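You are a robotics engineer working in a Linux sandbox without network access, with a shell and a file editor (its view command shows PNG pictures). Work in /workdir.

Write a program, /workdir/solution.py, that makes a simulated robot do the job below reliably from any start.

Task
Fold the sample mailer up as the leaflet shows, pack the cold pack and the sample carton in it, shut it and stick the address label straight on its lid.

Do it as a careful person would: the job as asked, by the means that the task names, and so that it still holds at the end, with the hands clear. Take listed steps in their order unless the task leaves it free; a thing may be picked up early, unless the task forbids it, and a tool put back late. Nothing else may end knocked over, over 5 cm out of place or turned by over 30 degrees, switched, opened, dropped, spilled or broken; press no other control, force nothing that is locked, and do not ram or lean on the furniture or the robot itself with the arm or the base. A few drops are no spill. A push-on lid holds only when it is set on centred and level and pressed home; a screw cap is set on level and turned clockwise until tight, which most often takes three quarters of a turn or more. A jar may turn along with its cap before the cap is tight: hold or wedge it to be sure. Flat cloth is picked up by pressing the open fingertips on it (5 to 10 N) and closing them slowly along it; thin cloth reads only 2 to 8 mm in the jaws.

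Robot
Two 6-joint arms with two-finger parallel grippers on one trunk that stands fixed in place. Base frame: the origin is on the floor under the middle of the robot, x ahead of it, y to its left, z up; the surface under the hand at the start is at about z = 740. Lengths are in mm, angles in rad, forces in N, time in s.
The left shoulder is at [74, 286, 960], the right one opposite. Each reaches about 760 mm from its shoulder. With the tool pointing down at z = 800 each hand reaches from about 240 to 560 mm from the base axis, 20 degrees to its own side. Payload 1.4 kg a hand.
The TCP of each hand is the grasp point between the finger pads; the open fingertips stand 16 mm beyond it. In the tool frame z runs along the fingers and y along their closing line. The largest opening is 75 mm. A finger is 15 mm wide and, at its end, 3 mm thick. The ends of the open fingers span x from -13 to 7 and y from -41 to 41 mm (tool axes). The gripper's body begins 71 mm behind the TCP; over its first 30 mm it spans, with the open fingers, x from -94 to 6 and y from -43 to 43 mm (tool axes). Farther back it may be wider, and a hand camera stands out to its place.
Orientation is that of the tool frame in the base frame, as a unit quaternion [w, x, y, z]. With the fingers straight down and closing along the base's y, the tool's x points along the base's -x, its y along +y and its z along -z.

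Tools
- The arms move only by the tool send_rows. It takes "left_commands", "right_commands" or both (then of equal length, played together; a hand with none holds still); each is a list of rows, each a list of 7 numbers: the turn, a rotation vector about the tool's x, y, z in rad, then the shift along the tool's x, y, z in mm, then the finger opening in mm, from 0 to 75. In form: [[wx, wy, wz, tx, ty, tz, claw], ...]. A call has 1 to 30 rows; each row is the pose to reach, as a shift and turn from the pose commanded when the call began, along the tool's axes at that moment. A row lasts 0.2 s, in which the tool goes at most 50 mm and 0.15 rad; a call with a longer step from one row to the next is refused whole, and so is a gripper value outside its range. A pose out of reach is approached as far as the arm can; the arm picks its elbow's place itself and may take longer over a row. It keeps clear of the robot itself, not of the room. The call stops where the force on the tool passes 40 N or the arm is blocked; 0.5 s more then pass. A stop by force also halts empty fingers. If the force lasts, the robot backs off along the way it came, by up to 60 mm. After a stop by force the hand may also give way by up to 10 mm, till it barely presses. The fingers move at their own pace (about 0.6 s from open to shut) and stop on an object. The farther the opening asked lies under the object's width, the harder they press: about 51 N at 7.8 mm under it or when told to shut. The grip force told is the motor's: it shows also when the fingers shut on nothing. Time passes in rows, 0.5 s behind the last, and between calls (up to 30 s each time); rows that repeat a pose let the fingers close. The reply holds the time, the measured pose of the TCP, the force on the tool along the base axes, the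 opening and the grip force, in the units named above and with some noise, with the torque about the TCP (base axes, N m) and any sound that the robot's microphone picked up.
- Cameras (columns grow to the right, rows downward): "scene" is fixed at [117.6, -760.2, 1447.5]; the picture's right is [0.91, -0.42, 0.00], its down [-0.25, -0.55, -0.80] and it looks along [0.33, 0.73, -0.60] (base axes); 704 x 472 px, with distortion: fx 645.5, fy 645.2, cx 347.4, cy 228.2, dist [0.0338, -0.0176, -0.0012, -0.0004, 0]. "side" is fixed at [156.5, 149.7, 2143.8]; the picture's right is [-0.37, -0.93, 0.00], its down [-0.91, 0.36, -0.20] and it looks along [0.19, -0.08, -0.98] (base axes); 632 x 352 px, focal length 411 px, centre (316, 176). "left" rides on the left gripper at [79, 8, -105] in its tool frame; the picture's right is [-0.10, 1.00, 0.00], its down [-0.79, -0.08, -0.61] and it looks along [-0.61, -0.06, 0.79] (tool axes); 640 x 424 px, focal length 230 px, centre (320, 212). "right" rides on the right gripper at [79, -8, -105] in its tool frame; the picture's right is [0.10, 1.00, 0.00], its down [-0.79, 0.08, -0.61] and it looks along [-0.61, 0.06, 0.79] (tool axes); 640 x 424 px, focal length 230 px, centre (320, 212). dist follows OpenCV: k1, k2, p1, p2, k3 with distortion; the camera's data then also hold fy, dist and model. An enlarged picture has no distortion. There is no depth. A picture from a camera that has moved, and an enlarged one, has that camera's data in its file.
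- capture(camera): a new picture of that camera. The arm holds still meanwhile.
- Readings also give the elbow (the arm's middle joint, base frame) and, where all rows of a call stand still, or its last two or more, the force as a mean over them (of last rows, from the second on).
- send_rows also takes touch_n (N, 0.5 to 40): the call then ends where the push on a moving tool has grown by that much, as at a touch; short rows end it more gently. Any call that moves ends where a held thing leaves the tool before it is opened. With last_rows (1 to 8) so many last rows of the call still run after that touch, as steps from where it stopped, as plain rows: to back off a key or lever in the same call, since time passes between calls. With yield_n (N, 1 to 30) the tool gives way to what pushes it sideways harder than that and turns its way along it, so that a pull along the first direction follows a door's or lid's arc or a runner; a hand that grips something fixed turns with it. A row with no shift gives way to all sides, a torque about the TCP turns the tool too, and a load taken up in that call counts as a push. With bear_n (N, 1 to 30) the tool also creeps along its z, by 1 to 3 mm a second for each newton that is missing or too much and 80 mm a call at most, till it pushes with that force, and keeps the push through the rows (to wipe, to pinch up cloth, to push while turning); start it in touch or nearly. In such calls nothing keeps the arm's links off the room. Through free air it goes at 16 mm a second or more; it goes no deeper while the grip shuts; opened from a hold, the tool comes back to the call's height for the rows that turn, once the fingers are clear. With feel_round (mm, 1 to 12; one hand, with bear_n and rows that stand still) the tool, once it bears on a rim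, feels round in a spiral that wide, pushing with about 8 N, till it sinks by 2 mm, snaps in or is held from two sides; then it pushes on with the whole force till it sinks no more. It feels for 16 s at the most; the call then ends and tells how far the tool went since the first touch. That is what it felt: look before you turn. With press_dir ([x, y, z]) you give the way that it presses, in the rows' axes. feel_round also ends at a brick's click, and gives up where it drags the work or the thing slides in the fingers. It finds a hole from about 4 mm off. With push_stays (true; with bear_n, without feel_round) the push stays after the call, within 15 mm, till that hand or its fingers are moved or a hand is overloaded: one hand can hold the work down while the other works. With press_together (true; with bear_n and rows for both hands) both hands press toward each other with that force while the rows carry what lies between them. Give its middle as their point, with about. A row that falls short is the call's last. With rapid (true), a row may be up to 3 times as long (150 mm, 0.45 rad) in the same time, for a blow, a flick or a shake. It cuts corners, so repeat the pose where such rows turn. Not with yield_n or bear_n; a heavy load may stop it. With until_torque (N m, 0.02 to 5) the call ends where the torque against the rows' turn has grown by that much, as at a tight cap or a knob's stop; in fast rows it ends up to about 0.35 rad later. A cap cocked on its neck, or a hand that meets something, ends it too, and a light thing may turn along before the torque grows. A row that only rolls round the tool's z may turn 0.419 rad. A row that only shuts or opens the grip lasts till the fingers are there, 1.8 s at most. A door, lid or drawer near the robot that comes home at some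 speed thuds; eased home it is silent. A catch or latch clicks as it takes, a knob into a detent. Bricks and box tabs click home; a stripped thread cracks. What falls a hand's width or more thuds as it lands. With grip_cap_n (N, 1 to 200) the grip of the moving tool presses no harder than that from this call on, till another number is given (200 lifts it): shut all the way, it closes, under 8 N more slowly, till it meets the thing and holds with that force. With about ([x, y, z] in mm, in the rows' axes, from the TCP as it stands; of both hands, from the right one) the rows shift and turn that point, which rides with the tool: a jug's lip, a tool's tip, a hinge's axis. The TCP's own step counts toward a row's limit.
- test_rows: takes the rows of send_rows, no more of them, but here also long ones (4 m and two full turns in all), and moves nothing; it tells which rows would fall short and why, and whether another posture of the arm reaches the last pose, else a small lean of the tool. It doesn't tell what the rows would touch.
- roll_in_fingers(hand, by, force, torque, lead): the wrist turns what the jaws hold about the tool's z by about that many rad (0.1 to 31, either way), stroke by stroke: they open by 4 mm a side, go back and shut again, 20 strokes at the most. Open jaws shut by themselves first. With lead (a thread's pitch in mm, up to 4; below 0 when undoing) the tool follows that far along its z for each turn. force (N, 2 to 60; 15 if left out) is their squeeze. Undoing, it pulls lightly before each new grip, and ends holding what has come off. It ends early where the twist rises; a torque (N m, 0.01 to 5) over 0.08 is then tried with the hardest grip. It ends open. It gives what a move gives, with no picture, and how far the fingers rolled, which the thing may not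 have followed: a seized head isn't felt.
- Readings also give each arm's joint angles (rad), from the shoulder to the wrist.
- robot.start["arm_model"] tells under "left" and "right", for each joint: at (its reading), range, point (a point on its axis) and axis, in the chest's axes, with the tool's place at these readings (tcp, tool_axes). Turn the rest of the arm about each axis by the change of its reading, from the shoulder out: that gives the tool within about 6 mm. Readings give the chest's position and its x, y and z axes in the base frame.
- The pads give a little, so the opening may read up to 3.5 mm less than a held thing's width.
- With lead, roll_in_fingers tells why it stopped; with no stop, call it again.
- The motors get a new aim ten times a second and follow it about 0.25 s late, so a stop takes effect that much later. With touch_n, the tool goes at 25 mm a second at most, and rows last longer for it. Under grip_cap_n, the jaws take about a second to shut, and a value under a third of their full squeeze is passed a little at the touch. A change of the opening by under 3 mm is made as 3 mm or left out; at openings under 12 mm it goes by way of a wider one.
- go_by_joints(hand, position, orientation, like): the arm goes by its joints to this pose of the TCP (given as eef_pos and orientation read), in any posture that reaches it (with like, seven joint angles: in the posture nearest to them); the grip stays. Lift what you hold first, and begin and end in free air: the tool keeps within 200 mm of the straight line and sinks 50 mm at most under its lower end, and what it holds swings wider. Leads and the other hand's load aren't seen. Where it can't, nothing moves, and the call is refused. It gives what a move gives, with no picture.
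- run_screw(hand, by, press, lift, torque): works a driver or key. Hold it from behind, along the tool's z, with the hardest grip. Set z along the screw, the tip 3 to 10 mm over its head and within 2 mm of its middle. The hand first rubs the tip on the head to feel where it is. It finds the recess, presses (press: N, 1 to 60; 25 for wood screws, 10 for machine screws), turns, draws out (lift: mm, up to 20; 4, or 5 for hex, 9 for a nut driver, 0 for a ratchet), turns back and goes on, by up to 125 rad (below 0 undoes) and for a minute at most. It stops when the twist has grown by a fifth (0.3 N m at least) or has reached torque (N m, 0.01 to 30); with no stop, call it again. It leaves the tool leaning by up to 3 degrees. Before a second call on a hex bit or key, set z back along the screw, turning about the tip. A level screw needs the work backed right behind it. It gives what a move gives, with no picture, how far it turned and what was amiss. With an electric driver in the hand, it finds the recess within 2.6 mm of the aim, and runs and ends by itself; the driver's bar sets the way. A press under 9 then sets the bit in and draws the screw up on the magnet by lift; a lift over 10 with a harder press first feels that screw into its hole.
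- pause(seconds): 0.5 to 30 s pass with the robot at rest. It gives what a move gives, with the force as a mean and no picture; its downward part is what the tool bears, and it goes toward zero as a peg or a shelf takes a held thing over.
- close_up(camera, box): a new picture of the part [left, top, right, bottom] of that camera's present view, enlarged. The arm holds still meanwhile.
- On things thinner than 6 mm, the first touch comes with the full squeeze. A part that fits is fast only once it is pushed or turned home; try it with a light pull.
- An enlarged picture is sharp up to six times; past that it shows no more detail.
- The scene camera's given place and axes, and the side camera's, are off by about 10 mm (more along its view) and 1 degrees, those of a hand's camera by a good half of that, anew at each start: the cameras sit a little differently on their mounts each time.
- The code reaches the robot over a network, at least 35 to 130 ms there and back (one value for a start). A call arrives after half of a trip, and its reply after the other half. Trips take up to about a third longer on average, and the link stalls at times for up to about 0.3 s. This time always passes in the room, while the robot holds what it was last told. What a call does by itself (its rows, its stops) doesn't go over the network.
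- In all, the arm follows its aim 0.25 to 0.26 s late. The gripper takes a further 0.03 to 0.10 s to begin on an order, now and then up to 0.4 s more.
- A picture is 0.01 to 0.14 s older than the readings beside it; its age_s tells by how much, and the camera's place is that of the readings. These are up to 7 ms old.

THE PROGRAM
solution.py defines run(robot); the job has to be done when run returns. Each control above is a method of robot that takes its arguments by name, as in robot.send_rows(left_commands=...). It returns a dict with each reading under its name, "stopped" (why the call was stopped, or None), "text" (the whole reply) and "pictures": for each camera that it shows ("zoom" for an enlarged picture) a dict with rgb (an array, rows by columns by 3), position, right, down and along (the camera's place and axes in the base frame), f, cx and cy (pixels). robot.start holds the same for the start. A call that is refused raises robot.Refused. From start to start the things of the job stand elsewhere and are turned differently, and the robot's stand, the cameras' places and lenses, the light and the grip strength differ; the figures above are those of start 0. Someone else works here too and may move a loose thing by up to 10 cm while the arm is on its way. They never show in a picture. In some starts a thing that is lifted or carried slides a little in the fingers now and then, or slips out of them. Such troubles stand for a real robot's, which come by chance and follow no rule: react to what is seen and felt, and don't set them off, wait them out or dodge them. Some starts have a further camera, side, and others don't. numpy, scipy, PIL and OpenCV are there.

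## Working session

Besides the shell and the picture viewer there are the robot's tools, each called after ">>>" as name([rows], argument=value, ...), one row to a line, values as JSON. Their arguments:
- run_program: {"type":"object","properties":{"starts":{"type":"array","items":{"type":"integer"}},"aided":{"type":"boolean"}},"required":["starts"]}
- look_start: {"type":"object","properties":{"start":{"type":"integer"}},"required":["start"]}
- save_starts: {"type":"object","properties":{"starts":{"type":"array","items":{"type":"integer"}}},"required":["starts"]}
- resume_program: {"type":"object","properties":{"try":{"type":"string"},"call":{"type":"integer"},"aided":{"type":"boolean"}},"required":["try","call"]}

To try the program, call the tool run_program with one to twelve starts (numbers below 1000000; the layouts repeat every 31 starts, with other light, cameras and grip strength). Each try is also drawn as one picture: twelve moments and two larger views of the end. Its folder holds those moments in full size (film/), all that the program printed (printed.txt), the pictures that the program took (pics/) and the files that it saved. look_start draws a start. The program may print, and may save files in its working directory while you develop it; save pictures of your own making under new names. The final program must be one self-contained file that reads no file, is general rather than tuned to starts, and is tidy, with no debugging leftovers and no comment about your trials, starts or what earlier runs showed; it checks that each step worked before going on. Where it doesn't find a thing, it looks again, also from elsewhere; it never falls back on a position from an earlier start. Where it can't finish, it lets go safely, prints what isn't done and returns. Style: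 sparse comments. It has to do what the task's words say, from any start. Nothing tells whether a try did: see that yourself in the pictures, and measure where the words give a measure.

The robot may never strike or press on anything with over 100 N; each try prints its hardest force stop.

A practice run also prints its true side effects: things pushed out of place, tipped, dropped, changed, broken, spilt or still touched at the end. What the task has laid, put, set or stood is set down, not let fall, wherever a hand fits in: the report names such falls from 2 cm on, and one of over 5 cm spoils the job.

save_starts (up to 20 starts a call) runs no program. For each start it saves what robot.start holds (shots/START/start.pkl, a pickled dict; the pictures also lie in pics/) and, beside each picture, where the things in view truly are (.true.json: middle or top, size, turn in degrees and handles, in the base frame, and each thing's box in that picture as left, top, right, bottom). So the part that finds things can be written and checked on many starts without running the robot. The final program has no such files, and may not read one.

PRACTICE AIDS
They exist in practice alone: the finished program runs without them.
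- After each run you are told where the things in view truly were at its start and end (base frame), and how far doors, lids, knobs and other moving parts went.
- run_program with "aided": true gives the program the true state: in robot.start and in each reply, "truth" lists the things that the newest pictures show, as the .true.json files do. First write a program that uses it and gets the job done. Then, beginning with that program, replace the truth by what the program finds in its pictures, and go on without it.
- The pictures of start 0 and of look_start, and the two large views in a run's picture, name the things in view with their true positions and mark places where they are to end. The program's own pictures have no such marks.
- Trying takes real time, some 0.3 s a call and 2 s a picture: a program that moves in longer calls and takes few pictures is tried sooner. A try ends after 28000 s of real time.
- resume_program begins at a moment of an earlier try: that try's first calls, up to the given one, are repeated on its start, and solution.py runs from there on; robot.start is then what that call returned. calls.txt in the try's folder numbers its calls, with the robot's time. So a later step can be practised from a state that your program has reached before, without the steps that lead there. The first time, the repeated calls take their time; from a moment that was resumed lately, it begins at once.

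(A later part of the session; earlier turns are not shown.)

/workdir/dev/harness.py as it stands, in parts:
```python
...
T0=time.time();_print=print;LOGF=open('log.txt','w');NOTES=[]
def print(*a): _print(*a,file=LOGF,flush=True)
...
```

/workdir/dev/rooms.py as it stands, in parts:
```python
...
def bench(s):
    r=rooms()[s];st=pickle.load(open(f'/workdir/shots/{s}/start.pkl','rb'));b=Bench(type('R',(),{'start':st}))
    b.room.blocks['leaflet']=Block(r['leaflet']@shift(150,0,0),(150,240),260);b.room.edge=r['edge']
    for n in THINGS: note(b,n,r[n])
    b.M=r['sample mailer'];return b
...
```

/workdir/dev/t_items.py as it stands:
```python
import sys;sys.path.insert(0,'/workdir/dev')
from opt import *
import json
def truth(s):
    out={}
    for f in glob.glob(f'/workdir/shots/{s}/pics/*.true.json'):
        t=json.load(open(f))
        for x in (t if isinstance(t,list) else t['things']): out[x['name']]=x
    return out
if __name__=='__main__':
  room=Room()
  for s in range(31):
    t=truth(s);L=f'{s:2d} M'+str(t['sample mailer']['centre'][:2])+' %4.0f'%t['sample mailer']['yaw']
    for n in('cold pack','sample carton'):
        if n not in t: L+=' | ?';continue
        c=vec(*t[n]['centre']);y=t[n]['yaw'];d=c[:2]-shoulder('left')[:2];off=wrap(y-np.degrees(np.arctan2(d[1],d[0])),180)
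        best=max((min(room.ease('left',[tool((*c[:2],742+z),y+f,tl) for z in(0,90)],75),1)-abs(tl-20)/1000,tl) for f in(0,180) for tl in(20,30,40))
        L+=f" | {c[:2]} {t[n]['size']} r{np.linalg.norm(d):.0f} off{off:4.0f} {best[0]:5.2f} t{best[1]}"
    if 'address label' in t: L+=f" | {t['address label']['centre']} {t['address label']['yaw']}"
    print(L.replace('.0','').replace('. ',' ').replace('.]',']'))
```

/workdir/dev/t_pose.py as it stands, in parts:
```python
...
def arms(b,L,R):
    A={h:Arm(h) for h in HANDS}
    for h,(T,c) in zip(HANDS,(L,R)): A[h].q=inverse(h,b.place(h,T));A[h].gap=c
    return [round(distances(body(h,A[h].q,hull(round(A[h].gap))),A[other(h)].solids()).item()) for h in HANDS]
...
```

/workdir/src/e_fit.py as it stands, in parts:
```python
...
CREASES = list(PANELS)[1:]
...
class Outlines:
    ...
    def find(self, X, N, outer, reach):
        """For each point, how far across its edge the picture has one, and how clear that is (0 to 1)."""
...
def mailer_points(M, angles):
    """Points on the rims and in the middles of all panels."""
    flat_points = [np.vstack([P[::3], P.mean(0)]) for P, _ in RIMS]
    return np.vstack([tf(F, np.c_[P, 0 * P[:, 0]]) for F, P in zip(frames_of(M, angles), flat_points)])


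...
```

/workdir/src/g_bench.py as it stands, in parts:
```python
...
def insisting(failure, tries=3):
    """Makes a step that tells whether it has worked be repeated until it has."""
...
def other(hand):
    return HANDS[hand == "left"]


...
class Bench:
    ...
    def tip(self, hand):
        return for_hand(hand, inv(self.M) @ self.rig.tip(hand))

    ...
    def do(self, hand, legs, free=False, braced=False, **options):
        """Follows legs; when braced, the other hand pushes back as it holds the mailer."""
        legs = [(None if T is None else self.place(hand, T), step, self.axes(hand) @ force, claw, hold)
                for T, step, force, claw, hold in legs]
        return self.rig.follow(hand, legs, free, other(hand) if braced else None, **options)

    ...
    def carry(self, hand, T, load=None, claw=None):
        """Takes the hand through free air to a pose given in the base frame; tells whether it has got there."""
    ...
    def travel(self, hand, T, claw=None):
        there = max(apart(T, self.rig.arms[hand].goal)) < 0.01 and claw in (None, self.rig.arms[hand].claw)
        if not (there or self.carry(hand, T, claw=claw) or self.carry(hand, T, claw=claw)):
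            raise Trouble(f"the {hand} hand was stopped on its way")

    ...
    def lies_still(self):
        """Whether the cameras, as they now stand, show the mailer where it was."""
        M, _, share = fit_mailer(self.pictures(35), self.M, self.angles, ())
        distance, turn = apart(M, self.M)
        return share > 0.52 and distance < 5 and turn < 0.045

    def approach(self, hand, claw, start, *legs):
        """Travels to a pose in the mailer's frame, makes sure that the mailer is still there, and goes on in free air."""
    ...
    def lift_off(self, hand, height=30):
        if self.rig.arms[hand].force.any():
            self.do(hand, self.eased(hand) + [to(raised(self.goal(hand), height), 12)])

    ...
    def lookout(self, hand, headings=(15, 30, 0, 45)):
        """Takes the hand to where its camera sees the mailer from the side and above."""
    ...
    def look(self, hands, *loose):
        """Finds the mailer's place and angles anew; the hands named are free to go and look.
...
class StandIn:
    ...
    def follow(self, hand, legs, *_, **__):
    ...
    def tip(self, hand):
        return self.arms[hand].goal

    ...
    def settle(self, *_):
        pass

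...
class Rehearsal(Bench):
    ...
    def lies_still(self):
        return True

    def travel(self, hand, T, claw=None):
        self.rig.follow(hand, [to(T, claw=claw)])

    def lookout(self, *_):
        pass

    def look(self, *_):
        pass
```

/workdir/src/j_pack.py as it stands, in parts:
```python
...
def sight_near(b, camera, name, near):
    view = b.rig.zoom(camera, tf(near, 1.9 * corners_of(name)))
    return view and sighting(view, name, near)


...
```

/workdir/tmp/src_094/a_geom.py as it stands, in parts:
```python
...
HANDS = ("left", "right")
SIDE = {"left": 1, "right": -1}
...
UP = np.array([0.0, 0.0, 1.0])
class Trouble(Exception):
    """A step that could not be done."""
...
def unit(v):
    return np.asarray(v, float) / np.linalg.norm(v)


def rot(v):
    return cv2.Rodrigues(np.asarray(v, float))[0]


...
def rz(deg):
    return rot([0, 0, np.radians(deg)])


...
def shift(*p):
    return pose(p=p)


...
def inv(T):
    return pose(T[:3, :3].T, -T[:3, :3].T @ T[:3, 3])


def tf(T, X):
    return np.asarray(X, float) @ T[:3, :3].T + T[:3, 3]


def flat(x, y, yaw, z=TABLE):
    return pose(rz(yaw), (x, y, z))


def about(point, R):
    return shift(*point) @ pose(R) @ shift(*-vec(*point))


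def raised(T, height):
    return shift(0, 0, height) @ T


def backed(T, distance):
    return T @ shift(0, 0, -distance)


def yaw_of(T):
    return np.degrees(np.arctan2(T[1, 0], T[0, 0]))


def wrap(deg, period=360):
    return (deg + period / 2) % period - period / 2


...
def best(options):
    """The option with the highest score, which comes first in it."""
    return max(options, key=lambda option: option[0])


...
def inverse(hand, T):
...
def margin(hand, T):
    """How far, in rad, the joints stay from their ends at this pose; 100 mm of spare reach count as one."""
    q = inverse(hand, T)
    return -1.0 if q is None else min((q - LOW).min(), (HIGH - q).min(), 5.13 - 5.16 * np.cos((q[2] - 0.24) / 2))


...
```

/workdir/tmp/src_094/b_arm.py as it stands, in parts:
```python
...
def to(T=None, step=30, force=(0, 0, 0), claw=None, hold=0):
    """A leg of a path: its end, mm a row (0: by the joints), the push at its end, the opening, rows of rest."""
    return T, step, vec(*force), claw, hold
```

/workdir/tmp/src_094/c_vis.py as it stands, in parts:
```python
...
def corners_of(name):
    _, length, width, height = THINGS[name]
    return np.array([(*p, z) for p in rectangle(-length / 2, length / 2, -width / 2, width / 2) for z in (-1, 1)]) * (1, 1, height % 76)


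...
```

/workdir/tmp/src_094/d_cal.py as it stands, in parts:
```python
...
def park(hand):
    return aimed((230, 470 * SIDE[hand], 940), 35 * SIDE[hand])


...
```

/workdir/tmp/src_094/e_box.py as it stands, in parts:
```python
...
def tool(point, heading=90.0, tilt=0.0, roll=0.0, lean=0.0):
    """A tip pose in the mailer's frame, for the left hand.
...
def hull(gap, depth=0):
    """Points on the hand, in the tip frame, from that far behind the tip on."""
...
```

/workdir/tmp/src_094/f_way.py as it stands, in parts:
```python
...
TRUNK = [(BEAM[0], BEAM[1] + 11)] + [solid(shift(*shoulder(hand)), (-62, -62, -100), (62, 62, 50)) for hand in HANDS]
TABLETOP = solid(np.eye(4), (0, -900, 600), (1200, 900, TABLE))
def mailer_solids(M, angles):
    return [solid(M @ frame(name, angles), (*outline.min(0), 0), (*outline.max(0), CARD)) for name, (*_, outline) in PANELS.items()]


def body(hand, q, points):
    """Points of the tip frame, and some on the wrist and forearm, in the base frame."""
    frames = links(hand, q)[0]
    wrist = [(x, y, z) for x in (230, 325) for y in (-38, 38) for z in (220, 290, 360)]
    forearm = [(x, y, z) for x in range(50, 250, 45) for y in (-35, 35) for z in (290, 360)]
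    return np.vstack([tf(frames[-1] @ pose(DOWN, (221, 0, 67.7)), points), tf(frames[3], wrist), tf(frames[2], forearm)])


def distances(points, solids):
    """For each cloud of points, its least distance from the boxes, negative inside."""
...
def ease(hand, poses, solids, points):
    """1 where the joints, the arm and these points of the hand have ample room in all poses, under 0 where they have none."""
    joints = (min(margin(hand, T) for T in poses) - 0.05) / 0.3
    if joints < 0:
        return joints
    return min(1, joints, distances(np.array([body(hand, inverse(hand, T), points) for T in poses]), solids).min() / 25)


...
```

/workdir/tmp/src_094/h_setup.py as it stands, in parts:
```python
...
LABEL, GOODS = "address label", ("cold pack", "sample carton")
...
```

```bash
cd /workdir && cat dev/t_sites.py dev/rooms.py; cat src/j_pack.py src/k_shut.py; grep -n "def sight_near" -A14 src/*.py
```

```text
import sys;sys.path.insert(0,'/workdir/dev')
from rooms import *
def rep(s):
    b=bench(s);t0=time.time();choose_sites(b);o=f'{s:2d}';room=b.room
    for k,(M,(poses,ml)) in enumerate(zip(b.sites,b.stages)):
        if k==0: continue
        if k==1: poses=poses+b.stages[0][0]
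        tag=lambda j:'%s%s'%(poses[j][0][0],','.join(map(str,poses[j][1][:3,3].round().astype(int))))
        m=[margin(h,M@T) for h,T,c in poses];P=[body(h,posture(h,M@T),hull(c)) for h,T,c in poses]
        fixed=room.overhang+[k_.solid() for n,k_ in room.blocks.items() if n not in GOODS]
        f=[distances(p,fixed) for p in P];t=[distances(p,TRUNK) for p in P];mm=distances(tf(M,ml),fixed+[room.under]);e=room.inland(tf(M,(0,-85,0))[:2])
        o+=' |%.0f %.0f %.0f'%(*M[:2,3],yaw_of(M)) if k==1 or apart(M,b.sites[k-1])[0]>0 or apart(M,b.sites[k-1])[1]>1e-6 else ' |='
        if min(m)<.17: o+=' J%.2f %s'%(min(m),tag(np.argmin(m)))
        if min(f)<15: o+=' F%.0f %s'%(min(f),tag(np.argmin(f)))
        if min(t)<12: o+=' B%.0f %s'%(min(t),tag(np.argmin(t)))
        if mm<10: o+=' M%.0f'%mm
        if e<10: o+=' E%.0f'%e
    return o
if __name__=='__main__':
    from multiprocessing import Pool
    for o in Pool(2).imap(rep,list(map(int,sys.argv[1:])) or range(31)): print(o,flush=True)
import sys,time;sys.path.insert(0,'/workdir/dev')
from t_items import *
import pickle,os
def rooms():
    if not os.path.exists('/workdir/tmp/rooms.pkl'):
        R={}
        for s in range(31):
            st=pickle.load(open(f'/workdir/shots/{s}/start.pkl','rb'));t=truth(s);b=Bench(type('R',(),{'start':st}))
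            V=list(b.rig.lenses.values())
            R[s]=dict(leaflet=find_leaflet(V)[1],edge=find_table_edge(V)[1],**{n:flat(*t[n]['centre'][:2],t[n]['yaw']) for n in list(THINGS)+['sample mailer']})
        pickle.dump(R,open('/workdir/tmp/rooms.pkl','wb'))
    return pickle.load(open('/workdir/tmp/rooms.pkl','rb'))
def bench(s):
    r=rooms()[s];st=pickle.load(open(f'/workdir/shots/{s}/start.pkl','rb'));b=Bench(type('R',(),{'start':st}))
    b.room.blocks['leaflet']=Block(r['leaflet']@shift(150,0,0),(150,240),260);b.room.edge=r['edge']
    for n in THINGS: note(b,n,r[n])
    b.M=r['sample mailer'];return b
if __name__=='__main__':
    import PIL.Image,PIL.ImageDraw as D
    im=PIL.Image.new('RGB',(8*230,4*270),'white');d=D.Draw(im)
    for s in range(31):
        b=bench(s);ox,oy=s%8*230,s//8*270
        f=lambda P:[(ox+115-p[1]/5.6,oy+230-p[0]/4.2) for p in P]
        f=lambda P:[(ox+115-p[1]/5,oy+230-p[0]/5) for p in P]
        for n,k in b.room.blocks.items():
            d.polygon(f(tf(k.place,np.pad(rectangle(-1,1,-1,1)*k.half,((0,0),(0,1))))),outline='blue')
        d.polygon(f(tf(b.things[LABEL],corners_of(LABEL)[1::2])),outline='red')
        d.polygon(f(tf(flat(400,40,-90),np.pad(OUTLINE,((0,0),(0,1))))),outline='orange')
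        d.line(f(tf(b.room.edge,[(0,-500,0),(0,500,0)])),fill='gray');d.text((ox+5,oy+5),str(s),fill='black')
        print(s,'label',b.things[LABEL][:2,3].round(),round(yaw_of(b.things[LABEL])),'leaflet',rooms()[s]['leaflet'][:2,3].round(),round(yaw_of(rooms()[s]['leaflet'])),'edge',b.room.edge[:2,3].round(),round(yaw_of(b.room.edge)))
    im.save('/workdir/tmp/m.png')


# ---------------------------------------------------------------- packing

def sight_near(b, camera, name, near):
    view = b.rig.zoom(camera, tf(near, 1.9 * corners_of(name)))
    return view and sighting(view, name, near)


def holds(b, name):
    return abs(b.gap("left") - THINGS[name][2] + 1) < 5


def pick(b, name):
    """Takes a thing by its long sides; tells whether that has worked."""
    find(b, name)
    easy, T = grasp(b, b.things[name], b.solids("left", name))
    if easy < 0:
        slide(b, name, free_spot(b, name))
        return False
    b.travel("left", raised(T @ GRIP, 40), 75)
    b.rig.settle("left")
    seen = sight_near(b, "left", name, T)
    if seen is None or np.linalg.norm((seen - T)[:3, 3]) > 13 or abs(wrap(yaw_of(seen) - yaw_of(T), 180)) > 6:
        return False
    b.rig.follow("left", [to(T @ GRIP, 8, hold=1)], free=True)
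    b.rig.settle("left")
    b.rig.follow("left", [to(claw=0, hold=7)], grip_cap_n=8)
    if holds(b, name):
        b.rig.follow("left", [to(raised(T @ GRIP, 12), 6)], free=True)
        del b.room.blocks[name]
        return True
    b.rig.follow("left", [to(claw=75, hold=3), to(raised(T @ GRIP, 50), 12)])
    return False


def berth(name, packed):
    """Where in the mailer a thing is to lie: along its depth, beside what is in it or else on top of that."""
    _, length, width, height = THINGS[name]
    for x in (34, -33, -42, 42):
        place = flat(x, 2, 90, CARD + height)
        if Block(place, (length / 2, width / 2), 0).beside(packed).min(initial=99) > 6:
            return place
    return flat(np.clip(packed[:, 0].mean(), -30, 30), 2, 90, packed[:, 2].max() + height)


def laying(place, y=0, z=0):
    """The hand's pose with a thing over its place in the mailer, leaning clear of the side wall."""
    x = place[0, 3]
    return shift(0, y, z) @ about((x - 26 * np.sign(x), 0, place[2, 3] - 9), ry(-np.sign(x) * max(0, abs(x) - 22) * 0.8)) @ place @ GRIP


def reach_inside(b):
    for x in (34, -33):
        for z in (0, 90):
            b.travel("left", b.M @ laying(flat(x, 2, 90, 12), 0, z), 60)


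def lying_inside(b, name, place):
    """Points round the thing's top, in the mailer's frame, if it lies in there; else None."""
    b.approach("left", 75, tool((9, -25, 135), 0), to())
    plane = b.M @ shift(0, 0, place[2, 3])
    view = b.rig.zoom("left", tf(plane, 1.9 * corners_of(name)))
    seen = sighting(view, name, plane)
    if seen is None:
        grid = table_grid(-76, 77, -54, 55, 2, 25).reshape(-1, 3)
        patch = grid[sample(view.mask(THINGS[name][0]), view.project(tf(b.M, grid))) > 0.5]
        return patch if len(patch) > 200 else None
    rim = tf(inv(b.M) @ seen, edge_points([corners_of(name)[1::2]])[0])
    if abs(rim[:, 0]).max() < 83 and abs(rim[:, 1]).max() < 63:
        return rim
    b.things[name] = seen
    return None


def put_down(b):
    """Lowers what the left hand holds until it meets something, and lets go of it."""
    T = b.rig.arms["left"].goal
    b.rig.follow("left", [to(raised(T, TABLE + 3 - T[2, 3]), 5, hold=2)], touch_n=12)
    b.rig.follow("left", [to(claw=75, hold=3), to(raised(b.rig.tip("left"), 50), 12)], grip_cap_n=200)


def slid_back(b, name):
    """How far the thing in the hand sticks out toward the camera, beyond where it was taken."""
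    colour, length, _, height = THINGS[name]
    view, grid = b.rig.look("left"), table_grid(-length / 2 - 28, -length / 2 - 3, -12, 12, 1, -height)
    shown = sample(view.mask(colour), view.project(tf(b.rig.tip("left") @ inv(GRIP), grid))).mean(0) > 0.6
    return 3 + len(shown) - shown.argmax() if shown.any() else 0


def bring_over(b, name, place):
    """Carries the thing in the hand to over its place; tells whether it and the mailer are both there."""
    load = tf(inv(GRIP), corners_of(name))
    for last in (False, False, True):
        there = b.carry("left", b.M @ laying(place, -4, 96 - place[2, 3]), load)
        if not holds(b, name):
            return False
        if there and (last or b.lies_still()):
            return True
        b.look(["right"])
        if b.off_site(45):
            return False
    return False


def pack(b, name, packed):
    """Lays a thing in the mailer; gives the points round its top."""
    place = berth(name, packed)
    for _ in range(6):
        fetch(b, 35)
        if not pick(b, name):
            continue
        taken = b.rig.arms["left"].goal
        if bring_over(b, name, place):
            y = 2 + slid_back(b, name)
            if b.do("left", [to(laying(place, y, 90 - place[2, 3]), 8), to(laying(place, y, 24), 8)], free=True):
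                b.rig.settle("left", 1.5)
                b.do("left", [to(laying(place, y), 4), to(force=-3 * UP), to(laying(place, y + 4), 3, -2 * UP, hold=1), to()])
            b.do("left", [to(claw=THINGS[name][2] + 5, hold=3), to(laying(place, 2, 34), 8), to(laying(place, -12, 94), 20)], grip_cap_n=200)
        elif holds(b, name):
            b.carry("left", taken, tf(inv(GRIP), corners_of(name)))
            put_down(b)
            continue
        rim = lying_inside(b, name, place)
        if rim is not None:
            return rim
    raise Trouble(f"the {name} could not be packed")


def pack_goods(b):
    packed = np.zeros((0, 3))
    for name in GOODS:
        packed = np.vstack([packed, pack(b, name, packed)])


# ---------------------------------------------------------------- shutting the lid

@insisting("the lid could not be gripped")
def hold_lid(b):
    grip = frame("lid", b.angles) @ inv(frame("lid", {"back": 90})) @ tool((-62, 59, 122), 0, 70)
    b.approach("right", 40, backed(grip, 95), to(grip, 12, hold=1))
    b.do("right", [to(claw=0, hold=4)])
    held = b.pinches("right")
    if not held:
        b.let_go("right", 40, 95)
    b.look(["left"], "lid")
    return held


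def flap_leg(b, crease, angle):
    """The leg that brings a flap of the lid to this angle with one finger, the other one behind the lid."""
    model = crease.replace("right", "left")
    angles, gap = {**b.angles, model: angle}, np.interp(angle, (80, 115, 140, 172), (75, 52, 38, 8))
    x, y, tilt, lever = (-48, 278.8, 64, 42) if crease == "tuck" else (-114.7, 174, 70, 38)
    T = tool(spot(model, angles, x, y, 0), np.interp(angle, (40, 140), (20, 0)), tilt)
    T = T @ shift(0, gap / 2 + np.interp(angle, (0, 60, 120), (7, 3, 0)), 0)
    return to(T, 9, frame(model, angles)[:3, 2] * b.moment(crease, angle) / lever * np.interp(angle, (115, 140), (1, 0)), claw=gap)


FLAP_STAGES = (0, 20, 40, 60, 70, 80, 90, 102, 115, 128, 140)


def fold_flap(b, hand, crease):
    """Bends a flap toward the lid and keeps both between the fingers."""
    end = 122 if crease == "tuck" else 156
    start = flap_leg(b, crease, min(-28, b.angles[crease] - 20))[0]
    b.approach(hand, 75, backed(start, 50), to(start, 15))
    b.do(hand, [flap_leg(b, crease, k) for k in FLAP_STAGES if k < end - 5], braced=True)
    T, _, push, claw, _ = flap_leg(b, crease, end)
    b.do(hand, [to(T, 5, push - UP, claw, hold=4)])
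    b.angles[crease] = end


def release_flap(b, hand, crease):
    """Lets the flap spring back slowly, so that it keeps its set."""
    end, rest = b.angles[crease], 0.557 * b.angles[crease]
    legs = [flap_leg(b, crease, k) for k in FLAP_STAGES[::-1] if rest - 30 < k < end - 5]
    b.do(hand, [to(T, 6, claw=claw, hold=1) for T, _, _, claw, _ in legs] + [to(backed(legs[-1][0], 55), 20)])
    b.angles[crease] = rest


@insisting("the lid's flaps do not stay in")
def fold_flaps(b):
    """Folds the wings square. The tuck flap is left wider, for its spring is what keeps the lid shut."""
    fresh = b.angles["right wing"] < 35
    if fresh:
        hold_lid(b)
    else:
        fold_flap(b, "right", "right wing")
    if b.angles["tuck"] < 52:
        fold_flap(b, "left", "tuck")
        release_flap(b, "left", "tuck")
        b.look(["left"], "tuck", "lid")
    fold_flap(b, "left", "left wing")
    if fresh:
        b.let_go("right", 40, 95)
        b.look([])
        fold_flap(b, "right", "right wing")
    b.look([])
    for hand in HANDS:
        release_flap(b, hand, hand + " wing")
    b.look(HANDS, "lid", "tuck", "left wing", "right wing")
    return min(b.angles["left wing"], b.angles["right wing"]) > 76 and b.angles["tuck"] > 50


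def lower_lid(b):
    """Lowers the lid with its tuck flap pinched inward, so that this passes behind the front wall."""
    def normal(angle):
        return frame("lid", {"back": 90, "lid": angle})[:3, 2]

    def on_lid(angle, radius, gap, force, lean=0):
        T = tool(spot("lid", {"back": 90, "lid": angle}, -22, 122.2 + radius, 0), 0, 14, 0, lean)
        return to(T @ shift(0, -gap / 2, 0), 7, force * normal(angle), claw=gap)

    def astride(angle, tuck, force, more=0):
        angles = {"back": 90, "lid": angle, "tuck": tuck}
        span = spot("lid", angles, -22, 200, 0) - spot("tuck", angles, -22, 271, 0)
        return on_lid(angle, 77.8, min(75, np.linalg.norm(span) + more), force, np.degrees(np.arctan2(span[2], span[1])))

    def touch():
        _, y, z = tf(b.tip("left"), (0, b.gap("left") / 2, 0))
        return np.degrees(np.arctan2(59 - y, z - 65.5)), np.hypot(59 - y, z - 65.5)

    b.hold("right", tool((-84, -25, 66), 0, 62, 90), 12)
    start = on_lid(min(0, b.angles["lid"]) - 8, 100, 75, 0)[0]
    b.approach("left", 75, backed(start, 50), to(start, 12))
    b.do("left", [on_lid(k, 100, 75, force) for k, force in ((0, 1), *((k, 2.5) for k in range(10, 71, 10)), (55, 1), (35, 0))], braced=True)
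    rest = min(80, b.angles["tuck"])
    over = astride(42, rest, 0, 16)
    b.do("left", [to(backed(over[0], 25), 12, claw=over[3]), over], free=True)
    b.rig.settle("left")
    b.do("left", [astride(48, rest, 0.6, 8)], braced=True)
    b.do("left", [astride(48, k, 0.3) for k in (80, 95, 110, 122)] + [astride(48, 122, 0.3, -5)[:4] + (3,)], braced=True, grip_cap_n=10)
    if b.gap("left") > 42:
        b.do("left", [to(over[0], 6, claw=75), to(backed(over[0], 70), 12)], grip_cap_n=200)
        b.lift_off("right")
        return
    (angle, radius), grip = touch(), b.tip("left")
    b.do("left", [to(about((0, 59, 64.5), rx(k - angle)) @ grip, 6, 4 * (k - 40) / radius * normal(k)) for k in np.linspace(angle, 70, 4)], braced=True)
    (angle, radius), lean = touch(), np.degrees(np.arcsin(b.tip("left")[2, 1]))
    b.do("left", [on_lid(angle, radius, b.gap("left") + 8, 2.2, lean - 8), on_lid(angle + 1, radius, 52, 2.6, 12),
                  on_lid(angle + 3, radius, 70, 3, 4), on_lid(80, radius, 75, 4, 2)], braced=True, grip_cap_n=200)
    b.lift_off("right")
    b.do("left", [on_lid(90, radius, 75, 6), to(force=-10 * UP, hold=2)])
    b.lift_off("left")
    b.angles.update({"lid": 88, "tuck": 90})


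@insisting("the lid does not shut", 5)
def shut_lid(b):
    if b.angles["lid"] < 68:
        lower_lid(b)
        b.look(HANDS, "lid", "tuck")
    if b.angles["lid"] < 68:
        return False
    home = b.hold("left", tool((-10, -42, 66), 0, 14), 16) > -1.5
    b.lift_off("left")
    b.angles.update({"lid": 91 if home else 82, "tuck": 89})
    b.look(HANDS)
    return home
src/j_pack.py:5:def sight_near(b, camera, name, near):
src/j_pack.py-6-    view = b.rig.zoom(camera, tf(near, 1.9 * corners_of(name)))
src/j_pack.py-7-    return view and sighting(view, name, near)
src/j_pack.py-8-
src/j_pack.py-9-
src/j_pack.py-10-def holds(b, name):
src/j_pack.py-11-    return abs(b.gap("left") - THINGS[name][2] + 1) < 5
src/j_pack.py-12-
src/j_pack.py-13-
src/j_pack.py-14-def pick(b, name):
src/j_pack.py-15-    """Takes a thing by its long sides; tells whether that has worked."""
src/j_pack.py-16-    find(b, name)
src/j_pack.py-17-    easy, T = grasp(b, b.things[name], b.solids("left", name))
src/j_pack.py-18-    if easy < 0:
src/j_pack.py-19-        slide(b, name, free_spot(b, name))
```

```bash
cd /workdir && time python dev/t_sites.py 2>&1 | tail -40
```

```text
 0 |395 -20 -90 |= |395 70 -90 |410 30 -90 |= |380 70 -80
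 1 |440 20 -83 |= |395 40 -90 |410 30 -90 |= |380 70 -80
 2 |395 -20 -90 |380 0 -90 |388 130 -90 |410 30 -90 |395 140 -90 |388 120 -77
 3 |440 20 -83 |= |425 30 -90 |410 30 -90 |410 90 -90 |380 90 -80
 4 |440 20 -83 |= |425 20 -90 |410 20 -90 |= |388 100 -77
 5 |388 30 -90 |= |350 190 -80 |410 30 -90 |= |365 40 -87
 6 |440 20 -83 |= |432 60 -90 |410 30 -90 |= |395 90 -77
 7 |425 100 -80 |402 120 -90 |372 190 -84 |425 130 -80 |365 210 -90 |372 160 -77
 8 |380 50 -90 |= |388 70 -90 |410 30 -90 |388 100 -90 |380 100 -80
 9 |425 100 -80 |= |380 180 -84 |425 130 -80 |425 130 -90 |380 140 -80
10 |395 -20 -90 |= |= |410 -20 -90 |395 0 -90 |380 70 -80
11 |425 100 -80 |410 70 -90 |350 170 -80 |410 30 -90 |= |365 40 -87
12 |395 0 -90 |= |395 190 -87 |425 130 -80 |418 130 -94 |380 130 -87
13 |425 100 -80 |425 100 -86 |418 200 -90 |425 130 -80 |425 130 -90 |410 130 -87 E9
14 |395 -20 -90 |= |395 80 -90 |410 30 -90 |380 30 -90 |380 80 -80
15 |350 70 -90 B-4 r20,-88,15 M-7 |372 70 -90 |388 130 -90 |410 30 -90 |388 180 -90 |380 130 -80
16 |388 30 -90 |= |395 140 -90 |425 130 -80 |402 150 -90 |380 130 -80
17 |395 -20 -90 |= |395 0 -90 |410 0 -90 |= |380 70 -80
18 |380 50 -90 |= |342 220 -80 |440 170 -74 |388 170 -90 |358 30 -90
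19 |395 10 -90 |395 30 -90 |395 80 -90 |410 30 -90 |380 140 -90 |380 110 -80
20 |365 80 -87 B11 r20,-88,15 M5 |372 70 -90 |388 80 -90 |410 30 -90 |440 140 -86 |380 110 -80
21 |425 100 -80 |410 110 -89 |410 170 -90 |425 130 -80 |410 160 -100 |395 140 -74
22 |388 -60 -90 |= |388 70 -90 |418 60 -83 |418 60 -90 |380 80 -80
23 |395 10 -90 |395 20 -90 |395 90 -90 |410 30 -90 |395 150 -90 |380 110 -80
24 |388 -60 -90 |372 -40 -91 |388 110 -90 |410 30 -90 |365 60 -90 |380 100 -80
25 |395 -20 -90 |388 0 -90 |388 90 -90 |410 30 -90 |410 140 -90 |380 110 -80
26 |440 20 -83 |= |440 40 -91 |440 20 -86 |440 80 -90 |425 80 -80
27 |395 -20 -90 |= |395 150 -90 |425 130 -80 |425 130 -90 |380 110 -80
28 |365 -40 -87 B11 r20,-88,15 M5 |388 20 -83 |388 80 -90 |425 100 -80 |388 140 -90 |380 110 -80
29 |380 -90 -90 |= |388 60 -90 |410 30 -90 |= |380 70 -80
30 |395 -20 -90 |= |395 110 -90 |418 100 -83 |395 100 -90 |380 110 -80
real	2m19.825s
user	4m29.948s
sys	0m0.236s
```

```bash
cd /workdir && cp -r src tmp/src_095 && cat > src/l_label.py <<'E'


# ---------------------------------------------------------------- the label

LABEL_PLACE = shift(15, 0, 65.5)
# Edges of the label, by the heading toward them, with the slopes at which it can be set down on each.
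EDGES = {90: (24, 30, 36), 0: (15, 20, 25), 180: (15, 20, 25)}


def label_grip(heading, roll, slope=0):
    """The hand's pose in the frame of the label: at the middle of its free edge or, from the side, at a corner."""
    c = np.cos(np.radians(heading))
    corner = (15 * c - 45 * np.sign(c), -10 - 9.5 * abs(c) if c * roll > 0 else -13, 0)
    return tool(corner if abs(c) > 0.4 else (0, -10, 0), heading, 90 - slope, roll)


def rim(edge, inset=0):
    return rz(edge)[:, 0] * (45 - inset, 22 - inset, 0)


def tilted_label(edge, slope, height=0):
    """The label's pose in the mailer's frame, with this edge over its place on the lid."""
    return raised(LABEL_PLACE, height) @ about(rim(edge), rot(np.radians(slope) * np.cross(UP, rz(edge)[:, 0])))


def bedded(edge, slope, grip):
    """The hand's pose, a little open, once it has let the label down as far as the lower finger goes."""
    T = tilted_label(edge, slope) @ shift(0, 0, 6) @ grip
    low = tilted_label(edge, 5) @ grip
    return shift(*(low - tilted_label(edge, slope) @ grip)[:2, 3], LABEL_PLACE[2, 3] + 1 - tf(T, hull(12)[:24])[:, 2].min()) @ T


def takings(b):
    """The ways to take the label off its feeder, with the fingers as level as they can be: rating, hand, heading, roll, slope."""
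    solids, options = [TABLETOP] + b.room.solids(), []
    for hand in HANDS:
        for roll in (90, -90):
            for heading in range(0, 161, 10):
                poses = {slope: b.things[LABEL] @ label_grip(heading, roll, slope) for slope in range(3, 34, 3)}
                rating, slope = best((min(0.5, ease(hand, [T, backed(T, 30)], solids, hull(30, 48))) - slope / 40, slope) for slope, T in poses.items())
                options.append((rating, hand, heading, roll, slope))
    return sorted(options, reverse=True)[:16]


def plan_label(b, M, ways):
    """How easily the label goes to the lid at M; the way to take it, the edge to set down and the slope for that."""
    solids, options = [TABLETOP] + b.room.solids() + mailer_solids(M, b.angles), []
    for taking, hand, heading, roll, slope in ways:
        grip = label_grip(heading, roll)
        for edge in (edge for edge in EDGES if abs(edge - heading) < 65):
            for tilt in EDGES[edge]:
                poses = [M @ tilted_label(edge, tilt, 25) @ grip, M @ bedded(edge, tilt, grip)]
                laying = min(0.5, ease(hand, poses, solids, hull(12, 80)), distances(tf(poses[1], hull(12, 24)), solids) / 3)
                options.append((taking + min(laying, 3 * laying) - tf(poses[0], (0, 0, 0))[2] / 200 + 4.15, (hand, heading, roll, slope), edge, tilt))
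    return best(options)


def pushed_on(M, hand, length):
    """Where the shut mailer gets when the hand pushes its own end of the front wall on by this length."""
    return M @ shift(0, length, 0) @ about((-62 * SIDE[hand], -60, 0), rz(-0.3 * length * SIDE[hand]))


def turn_mailer(b, ways):
    """Turns the shut mailer toward the hand that is to lay the label, if that makes it easier; tells whether it has."""
    options = [(plan_label(b, b.M, ways)[0] + 0.1, None, 0)]
    for hand in HANDS:
        for pushes in ((30,), (60,), (60, 30), (60, 60)):
            M = functools.reduce(lambda M, length: pushed_on(M, hand, length), pushes, b.M)
            if distances(mailer_points(M, b.angles), b.room.solids()) > 25:
                options.append((plan_label(b, M, ways)[0] - sum(pushes) / 600, hand, pushes[0]))
    _, hand, length = best(options)
    if hand:
        start = tool((-62, -82, 35), 0, 35)
        b.approach(hand, 0, raised(start, 55), to(start, 10))
        b.do(hand, [to(shift(0, 18 + length, 0) @ start, 5, (0, 1, 0), hold=1), to(start, 12), to(raised(start, 55), 20)])
        b.M = pushed_on(b.M, hand, length)
        b.look(HANDS)
    return hand is not None


def peel_label(b, hand, heading, roll, slope):
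    T = b.things[LABEL] @ label_grip(heading, roll, slope)
    b.travel(other(hand), park(other(hand)))
    b.travel(hand, backed(T, 32), 30)
    b.rig.settle(hand, 2)
    b.rig.follow(hand, [to(T, 6, hold=1)], free=True)
    b.rig.settle(hand, 1.5)
    b.rig.follow(hand, [to(claw=14, hold=2), to(claw=0, hold=5)])
    b.rig.follow(hand, [to(raised(T, 10), 2), to(raised(backed(T, 15), 45), 6)])


def label_seen(b, hand, expected):
    """The label's pose in the frame of the one expected, as this hand's camera sees it, else None."""
    for headings in ((15, 30, 0, 45), (-30, -15, -45)):
        b.lookout(hand, headings)
        seen = sight_near(b, hand, LABEL, expected)
        if seen is not None:
            return flat(*(inv(expected) @ seen)[:2, 3], wrap(yaw_of(inv(expected) @ seen), 180), 0)
    return None


def press_label(b, hand, point, edge, claw):
    """Sets the fingertips down on the label at this point of the mailer's frame, side by side along that edge."""
    poses = [b.M @ tool(point, edge + flip, tilt) for tilt in (0, 12, -12, 24, -24, 36) for flip in (0, 180)]
    solids = b.solids(hand)
    T = best((min(0.7, ease(hand, [T, raised(T, 40)], solids, hull(claw, 40))) - k / 100, T) for k, T in enumerate(poses))[1]
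    b.travel(hand, raised(T, 30), claw)
    b.rig.follow(hand, [to(raised(T, 9), 8, hold=1)], free=True)
    b.rig.settle(hand, 2)
    b.rig.follow(hand, [to(T, 2), to(force=-4 * UP, hold=1), to(force=-8 * UP, hold=2)])


@insisting("the label did not come onto the lid")
def lay_label(b):
    find(b, LABEL)
    ways = takings(b)
    for _ in range(3):
        if not turn_mailer(b, ways):
            break
        find(b, LABEL)
    _, (hand, heading, roll, slope), edge, tilt = plan_label(b, b.M, takings(b))
    peel_label(b, hand, heading, roll, slope)
    grip, helper = label_grip(heading, roll), other(hand)
    for _ in range(3):
        if b.carry(hand, b.M @ tilted_label(edge, tilt, 30) @ grip, tf(inv(grip), corners_of(LABEL))) and b.lies_still():
            break
        b.rig.follow(hand, [to(raised(b.rig.arms[hand].goal, 30), 12)], free=True)
        b.look([helper])
    b.rig.follow(hand, [to(b.M @ tilted_label(edge, tilt, 12) @ grip, 8, hold=1)], free=True)
    off = label_seen(b, helper, b.rig.tip(hand) @ inv(grip))
    if off is None:
        b.rig.follow(hand, [to(b.M @ tilted_label(edge, tilt, 50) @ grip, 12, claw=40)])
        return False
    grip = inv(off) @ grip
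    b.rig.follow(hand, [to(b.M @ tilted_label(edge, tilt, 7) @ grip, 3, hold=1)])
    b.rig.settle(hand, 1.5)
    b.rig.follow(hand, [to(b.M @ tilted_label(edge, tilt) @ grip, 2), to(force=-UP, hold=1)])
    pin, low = tf(tilted_label(edge, tilt), rim(edge, 8)), b.M @ bedded(edge, tilt, grip)
    press_label(b, helper, pin, edge, 44 if edge == 90 else 20)
    away = unit((low[:3, 3] - tf(b.M, pin)) * (1, 1, 0))
    b.rig.follow(hand, [to(b.M @ tilted_label(edge, tilt) @ shift(0, 0, 6) @ grip, 3, claw=12, hold=3), to(low, 2, hold=1),
                        to(shift(*30 * away) @ low, 2, hold=1), to(shift(*36 * away + 40 * UP) @ low, 8)])
    b.lift_off(helper)
    b.travel(hand, park(hand))
    for y, claw in ((0, 0), (-12, 64), (12, 64)):
        press_label(b, helper, tf(LABEL_PLACE, (0, y, 0.5)), 90, claw)
        b.lift_off(helper)
    return True


def stick_label(b):
    lay_label(b)
    b.look(HANDS, "lid")
    off = label_seen(b, "left", b.M @ LABEL_PLACE)
    if off is None or abs(yaw_of(off)) > 6:
        raise Trouble("the label does not lie straight on the lid")
E
grep -n "\brim\b" src/*.py | grep -v l_label | head -20
cat > dev/t_lab.py <<'E'
import sys;sys.path.insert(0,'/workdir/dev')
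from rooms import *
S6=dict(enumerate([(380,70,-80),(380,70,-80),(388,120,-77),(380,90,-80),(388,100,-77),(365,40,-87),(395,90,-77),(372,160,-77),(380,100,-80),(380,140,-80),(380,70,-80),(365,40,-87),(380,130,-87),(410,130,-87),(380,80,-80),(380,130,-80),(380,130,-80),(380,70,-80),(358,30,-90),(380,110,-80),(380,110,-80),(395,140,-74),(380,80,-80),(380,110,-80),(380,100,-80),(380,110,-80),(425,80,-80),(380,110,-80),(380,110,-80),(380,70,-80),(380,110,-80)]))
def one(s):
    b=bench(s);b.angles=dict.fromkeys(CREASES,90.);b.M=flat(*S6[s])
    for g in GOODS: del b.room.blocks[g]
    b.approach=b.do=b.look=lambda *a,**k:None
    t0=time.time();w=takings(b);n=0
    while n<3 and turn_mailer(b,w): n+=1
    p=plan_label(b,b.M,w);tk=[x[0] for x in w if x[1:]==p[1]][0]
    return ' '.join(map(str,(s,n,b.M[:2,3].round(),round(yaw_of(b.M)),'%.2f take %.2f best %.2f'%(p[0],tk+p[1][3]/40,w[0][0]),p[1:],'%.1fs'%(time.time()-t0))))
if __name__=='__main__':
    from multiprocessing import Pool
    for o in Pool(2).imap(one,list(map(int,sys.argv[1:])) or range(31)): print(o,flush=True)
E
time python dev/t_lab.py
```

```text
src/c_vis.py:117:    """The score and the pose in which the outline covers most of what is seen on the grid, and its rim least."""
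src/c_vis.py:125:        rim = cv2.dilate(shape, np.ones((9, 9), np.uint8)) - shape
src/c_vis.py:126:        scores = cv2.matchTemplate(seen, shape / shape.sum() - rim / max(shape.sum(), rim.sum()), cv2.TM_CCORR)
src/f_room.py:74:        rim = carried(states, RIM)
src/f_room.py:77:            total = total + np.maximum(0, 14 - block.beside(rim).min(-1)) / (10 if block.height > 40 else 25)
src/h_setup.py:155:    rim = np.pad(edge_points([rectangle(-1, 1, -1, 1) * block.half], 10)[0], ((0, 0), (0, 1)))
src/h_setup.py:162:            rims = np.array([tf(step.place, rim) for step in way])
src/j_pack.py:69:    rim = tf(inv(b.M) @ seen, edge_points([corners_of(name)[1::2]])[0])
src/j_pack.py:70:    if abs(rim[:, 0]).max() < 83 and abs(rim[:, 1]).max() < 63:
src/j_pack.py:71:        return rim
src/j_pack.py:124:        rim = lying_inside(b, name, place)
src/j_pack.py:125:        if rim is not None:
src/j_pack.py:126:            return rim
0 0 [380.  70.] -80 0.76 take 0.50 best 0.42 (('left', 20, 90, 3), 0, 25) 1.0s
1 0 [380.  70.] -80 0.82 take 0.50 best 0.42 (('left', 50, -90, 3), 90, 36) 1.2s
2 0 [388. 120.] -77 0.79 take 0.50 best 0.42 (('left', 0, 90, 3), 0, 20) 0.8s
3 0 [380.  90.] -80 0.73 take 0.50 best 0.42 (('left', 60, -90, 3), 90, 36) 1.2s
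4 0 [388. 100.] -77 0.83 take 0.50 best 0.42 (('right', 100, 90, 3), 90, 36) 0.8s
5 0 [365.  40.] -87 0.79 take 0.50 best 0.42 (('left', 0, 90, 3), 0, 20) 1.0s
6 0 [395.  90.] -77 0.84 take 0.50 best 0.42 (('right', 140, -90, 3), 90, 24) 1.3s
7 0 [372. 160.] -77 0.72 take 0.50 best 0.35 (('left', 0, 90, 6), 0, 20) 0.9s
8 0 [380. 100.] -80 0.79 take 0.50 best 0.42 (('left', 0, 90, 3), 0, 20) 0.8s
9 0 [380. 140.] -80 0.86 take 0.50 best 0.42 (('left', 110, -90, 3), 90, 24) 1.0s
10 0 [380.  70.] -80 0.67 take 0.50 best 0.35 (('right', 160, -90, 9), 180, 15) 1.1s
11 0 [365.  40.] -87 0.82 take 0.50 best 0.42 (('left', 50, -90, 3), 90, 36) 1.1s
12 0 [380. 130.] -87 0.84 take 0.50 best 0.42 (('left', 110, -90, 3), 90, 30) 1.1s
13 0 [410. 130.] -87 0.84 take 0.50 best 0.42 (('left', 90, -90, 3), 90, 30) 1.1s
14 0 [380.  80.] -80 0.76 take 0.50 best 0.42 (('left', 20, 90, 3), 0, 25) 1.2s
15 0 [380. 130.] -80 0.79 take 0.50 best 0.42 (('left', 0, 90, 3), 0, 20) 1.2s
16 0 [380. 130.] -80 0.79 take 0.50 best 0.42 (('left', 0, 90, 3), 0, 20) 0.8s
17 0 [380.  70.] -80 0.76 take 0.50 best 0.42 (('right', 110, -90, 3), 90, 24) 0.9s
18 0 [358.  30.] -90 0.79 take 0.50 best 0.42 (('left', 10, 90, 3), 0, 20) 1.0s
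19 1 [401. 105.] -89 0.84 take 0.50 best 0.42 (('left', 70, 90, 3), 90, 30) 1.8s
20 0 [380. 110.] -80 0.11 take 0.00 best -0.14 (('right', 120, 90, 12), 90, 30) 1.1s
21 0 [395. 140.] -74 0.73 take 0.46 best 0.42 (('left', 70, -90, 6), 90, 30) 1.1s
22 0 [380.  80.] -80 0.75 take 0.50 best 0.42 (('right', 140, -90, 6), 90, 30) 1.2s
23 0 [380. 110.] -80 0.79 take 0.50 best 0.42 (('left', 0, 90, 3), 0, 20) 1.1s
24 0 [380. 100.] -80 0.83 take 0.50 best 0.42 (('left', 70, -90, 3), 90, 36) 1.0s
25 0 [380. 110.] -80 0.79 take 0.50 best 0.42 (('left', 0, 90, 3), 0, 20) 1.0s
26 0 [425.  80.] -80 0.81 take 0.50 best 0.42 (('left', 50, 90, 3), 90, 36) 1.2s
27 0 [380. 110.] -80 0.83 take 0.50 best 0.42 (('left', 70, -90, 3), 90, 36) 1.0s
28 0 [380. 110.] -80 0.79 take 0.50 best 0.42 (('left', 0, 90, 3), 0, 20) 1.2s
29 0 [380.  70.] -80 0.82 take 0.50 best 0.42 (('right', 160, -90, 3), 180, 15) 1.2s
30 0 [380. 110.] -80 0.83 take 0.50 best 0.42 (('left', 70, -90, 3), 90, 36) 1.1s
real	0m17.883s
user	0m34.410s
sys	0m0.192s
```

```bash
cd /workdir && cat > tmp/t6.py <<'E'
import sys;sys.path.insert(0,'/workdir/dev')
from rooms import *
b=bench(20);T0=b.things[LABEL];print(T0[:3,3],yaw_of(T0))
for h in HANDS:
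  for roll in (90,-90):
    print(h,roll)
    for slope in (3,9,15,21,27,33):
        o=''
        for heading in range(-20,201,10):
            T=T0@label_grip(heading,roll,slope);m=min(margin(h,P) for P in(T,backed(T,30)))
            if m<0.05: o+='    . ';continue
            P=np.array([body(h,inverse(h,P),hull(30,48)) for P in(T,backed(T,30))])
            o+=' %d/%-3d'%(min(9,m*20),distances(P,TRUNK+[TABLETOP]).min())
        print(slope,o)
E
python tmp/t6.py
```

```text
[ 302. -342.  816.] -54.0
left 90
3  5/-33 4/-34 4/-35 5/-35 7/-35 7/-35 4/-35    .     .     .     .     .     .     .     .     .     .     .     .     .     .     .     . 
9  8/-28 7/-37 8/-39 7/-40 6/-40 4/-40    .     .     .     .     .     .     .     .     .     .     .     .     .     .     .     .     . 
15  9/-38 9/-38 7/-38 6/-38 4/-40    .     .     .     .     .     .     .     .     .     .     .     .     .     .     .     .     .     . 
21  9/-33 9/-39 7/-39 4/-39 2/-39    .     .     .     .     .     .     .     .     .     .     .     .     .     .     .     .     .     . 
27  9/-28 8/-28 6/-28 3/-28    .     .     .     .     .     .     .     .     .     .     .     .     .     .     .     .     .     .     . 
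33  9/-17 8/-17 6/-18 3/-28    .     .     .     .     .     .     .     .     .     .     .     .     .     .     .     .     .     .     . 
left -90
3  4/-35 5/-35 7/-35 9/-35 5/-39    .     .     .     .     .     .     .     .     .     .     .     .     .     .     .     .     .     . 
9  7/-38 8/-40 9/-40 9/-40 6/-40    .     .     .     .     .     .     .     .     .     .     .     .     .     .     .     .     .     . 
15  9/-36 9/-39 9/-40 9/-40 6/-45    .     .     .     .     .     .     .     .     .     .     .     .     .     .     .     .     .     . 
21  9/-31 9/-39 9/-39 9/-39 5/-50    .     .     .     .     .     .     .     .     .     .     .     .     .     .     .     .     .     . 
27  9/-39 9/-39 9/-39 9/-47 3/-47    .     .     .     .     .     .     .     .     .     .     .     .     .     .     .     .     .     . 
33  9/-32 9/-39 9/-39 6/-39 1/-44    .     .     .     .     .     .     .     .     .     .     .     .     .     .     .     .     .     . 
right 90
3     .  2/-34 3/-35 1/-40    .     .     .     .     .     .     .  2/-32 5/-30 3/-29    .     .     .     .     .     .     .     .     . 
9  2/-28 5/-28 3/-38 2/-38 1/-39    .     .     .     .     .     .     .     .  3/-31    .     .     .     .     .     .     .     .     . 
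15  5/-38 6/-38 5/-38 4/-38 1/-40    .     .     .     .     .     .     .     .     .  2/0      .     .     .     .     .     .     .     . 
21  8/-33 7/-39 7/-39 5/-39    .     .     .     .     .     .     .     .     .     .     .  1/16     .     .     .     .     .     .     . 
27  9/-28 9/-28 8/-28 4/-28    .     .     .     .     .     .     .     .     .     .     .     .     .     .     .     .     .     .     . 
33  9/-17 9/-17 7/-18 4/-28 1/-30    .     .     .     .     .     .     .     .     .     .     .     .     .     .     .     .     .     . 
right -90
3  3/-35 6/-35 5/-35 1/-35    .     .     .     .     .     .     .  1/-32 1/-32    .     .     .     .     .     .     .     .     .     . 
9  4/-38 3/-40    .     .     .     .     .     .     .     .  2/-35 2/-34 4/-28 1/-23    .     .     .     .     .     .     .     .     . 
15  1/-34    .     .     .     .     .     .     .     .  1/-40 4/-38 4/-38 5/-38 5/-38    .     .     .     .     .     .     .     .     . 
21     .     .     .     .     .     .     .     .     .  1/-29 5/-29 6/-31 7/-31 8/-29 1/0      .     .     .     .     .     .     .     . 
27     .     .     .     .     .     .     .     .     .  1/-37 5/-28 8/-28 9/-28 9/-25 4/1   1/16     .     .     .     .     .     .     . 
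33     .     .     .     .     .     .     .     .     .  2/-23 5/-23 9/-17 9/-17 9/-17 6/2   3/15     .     .     .     .     .     .     . 
```

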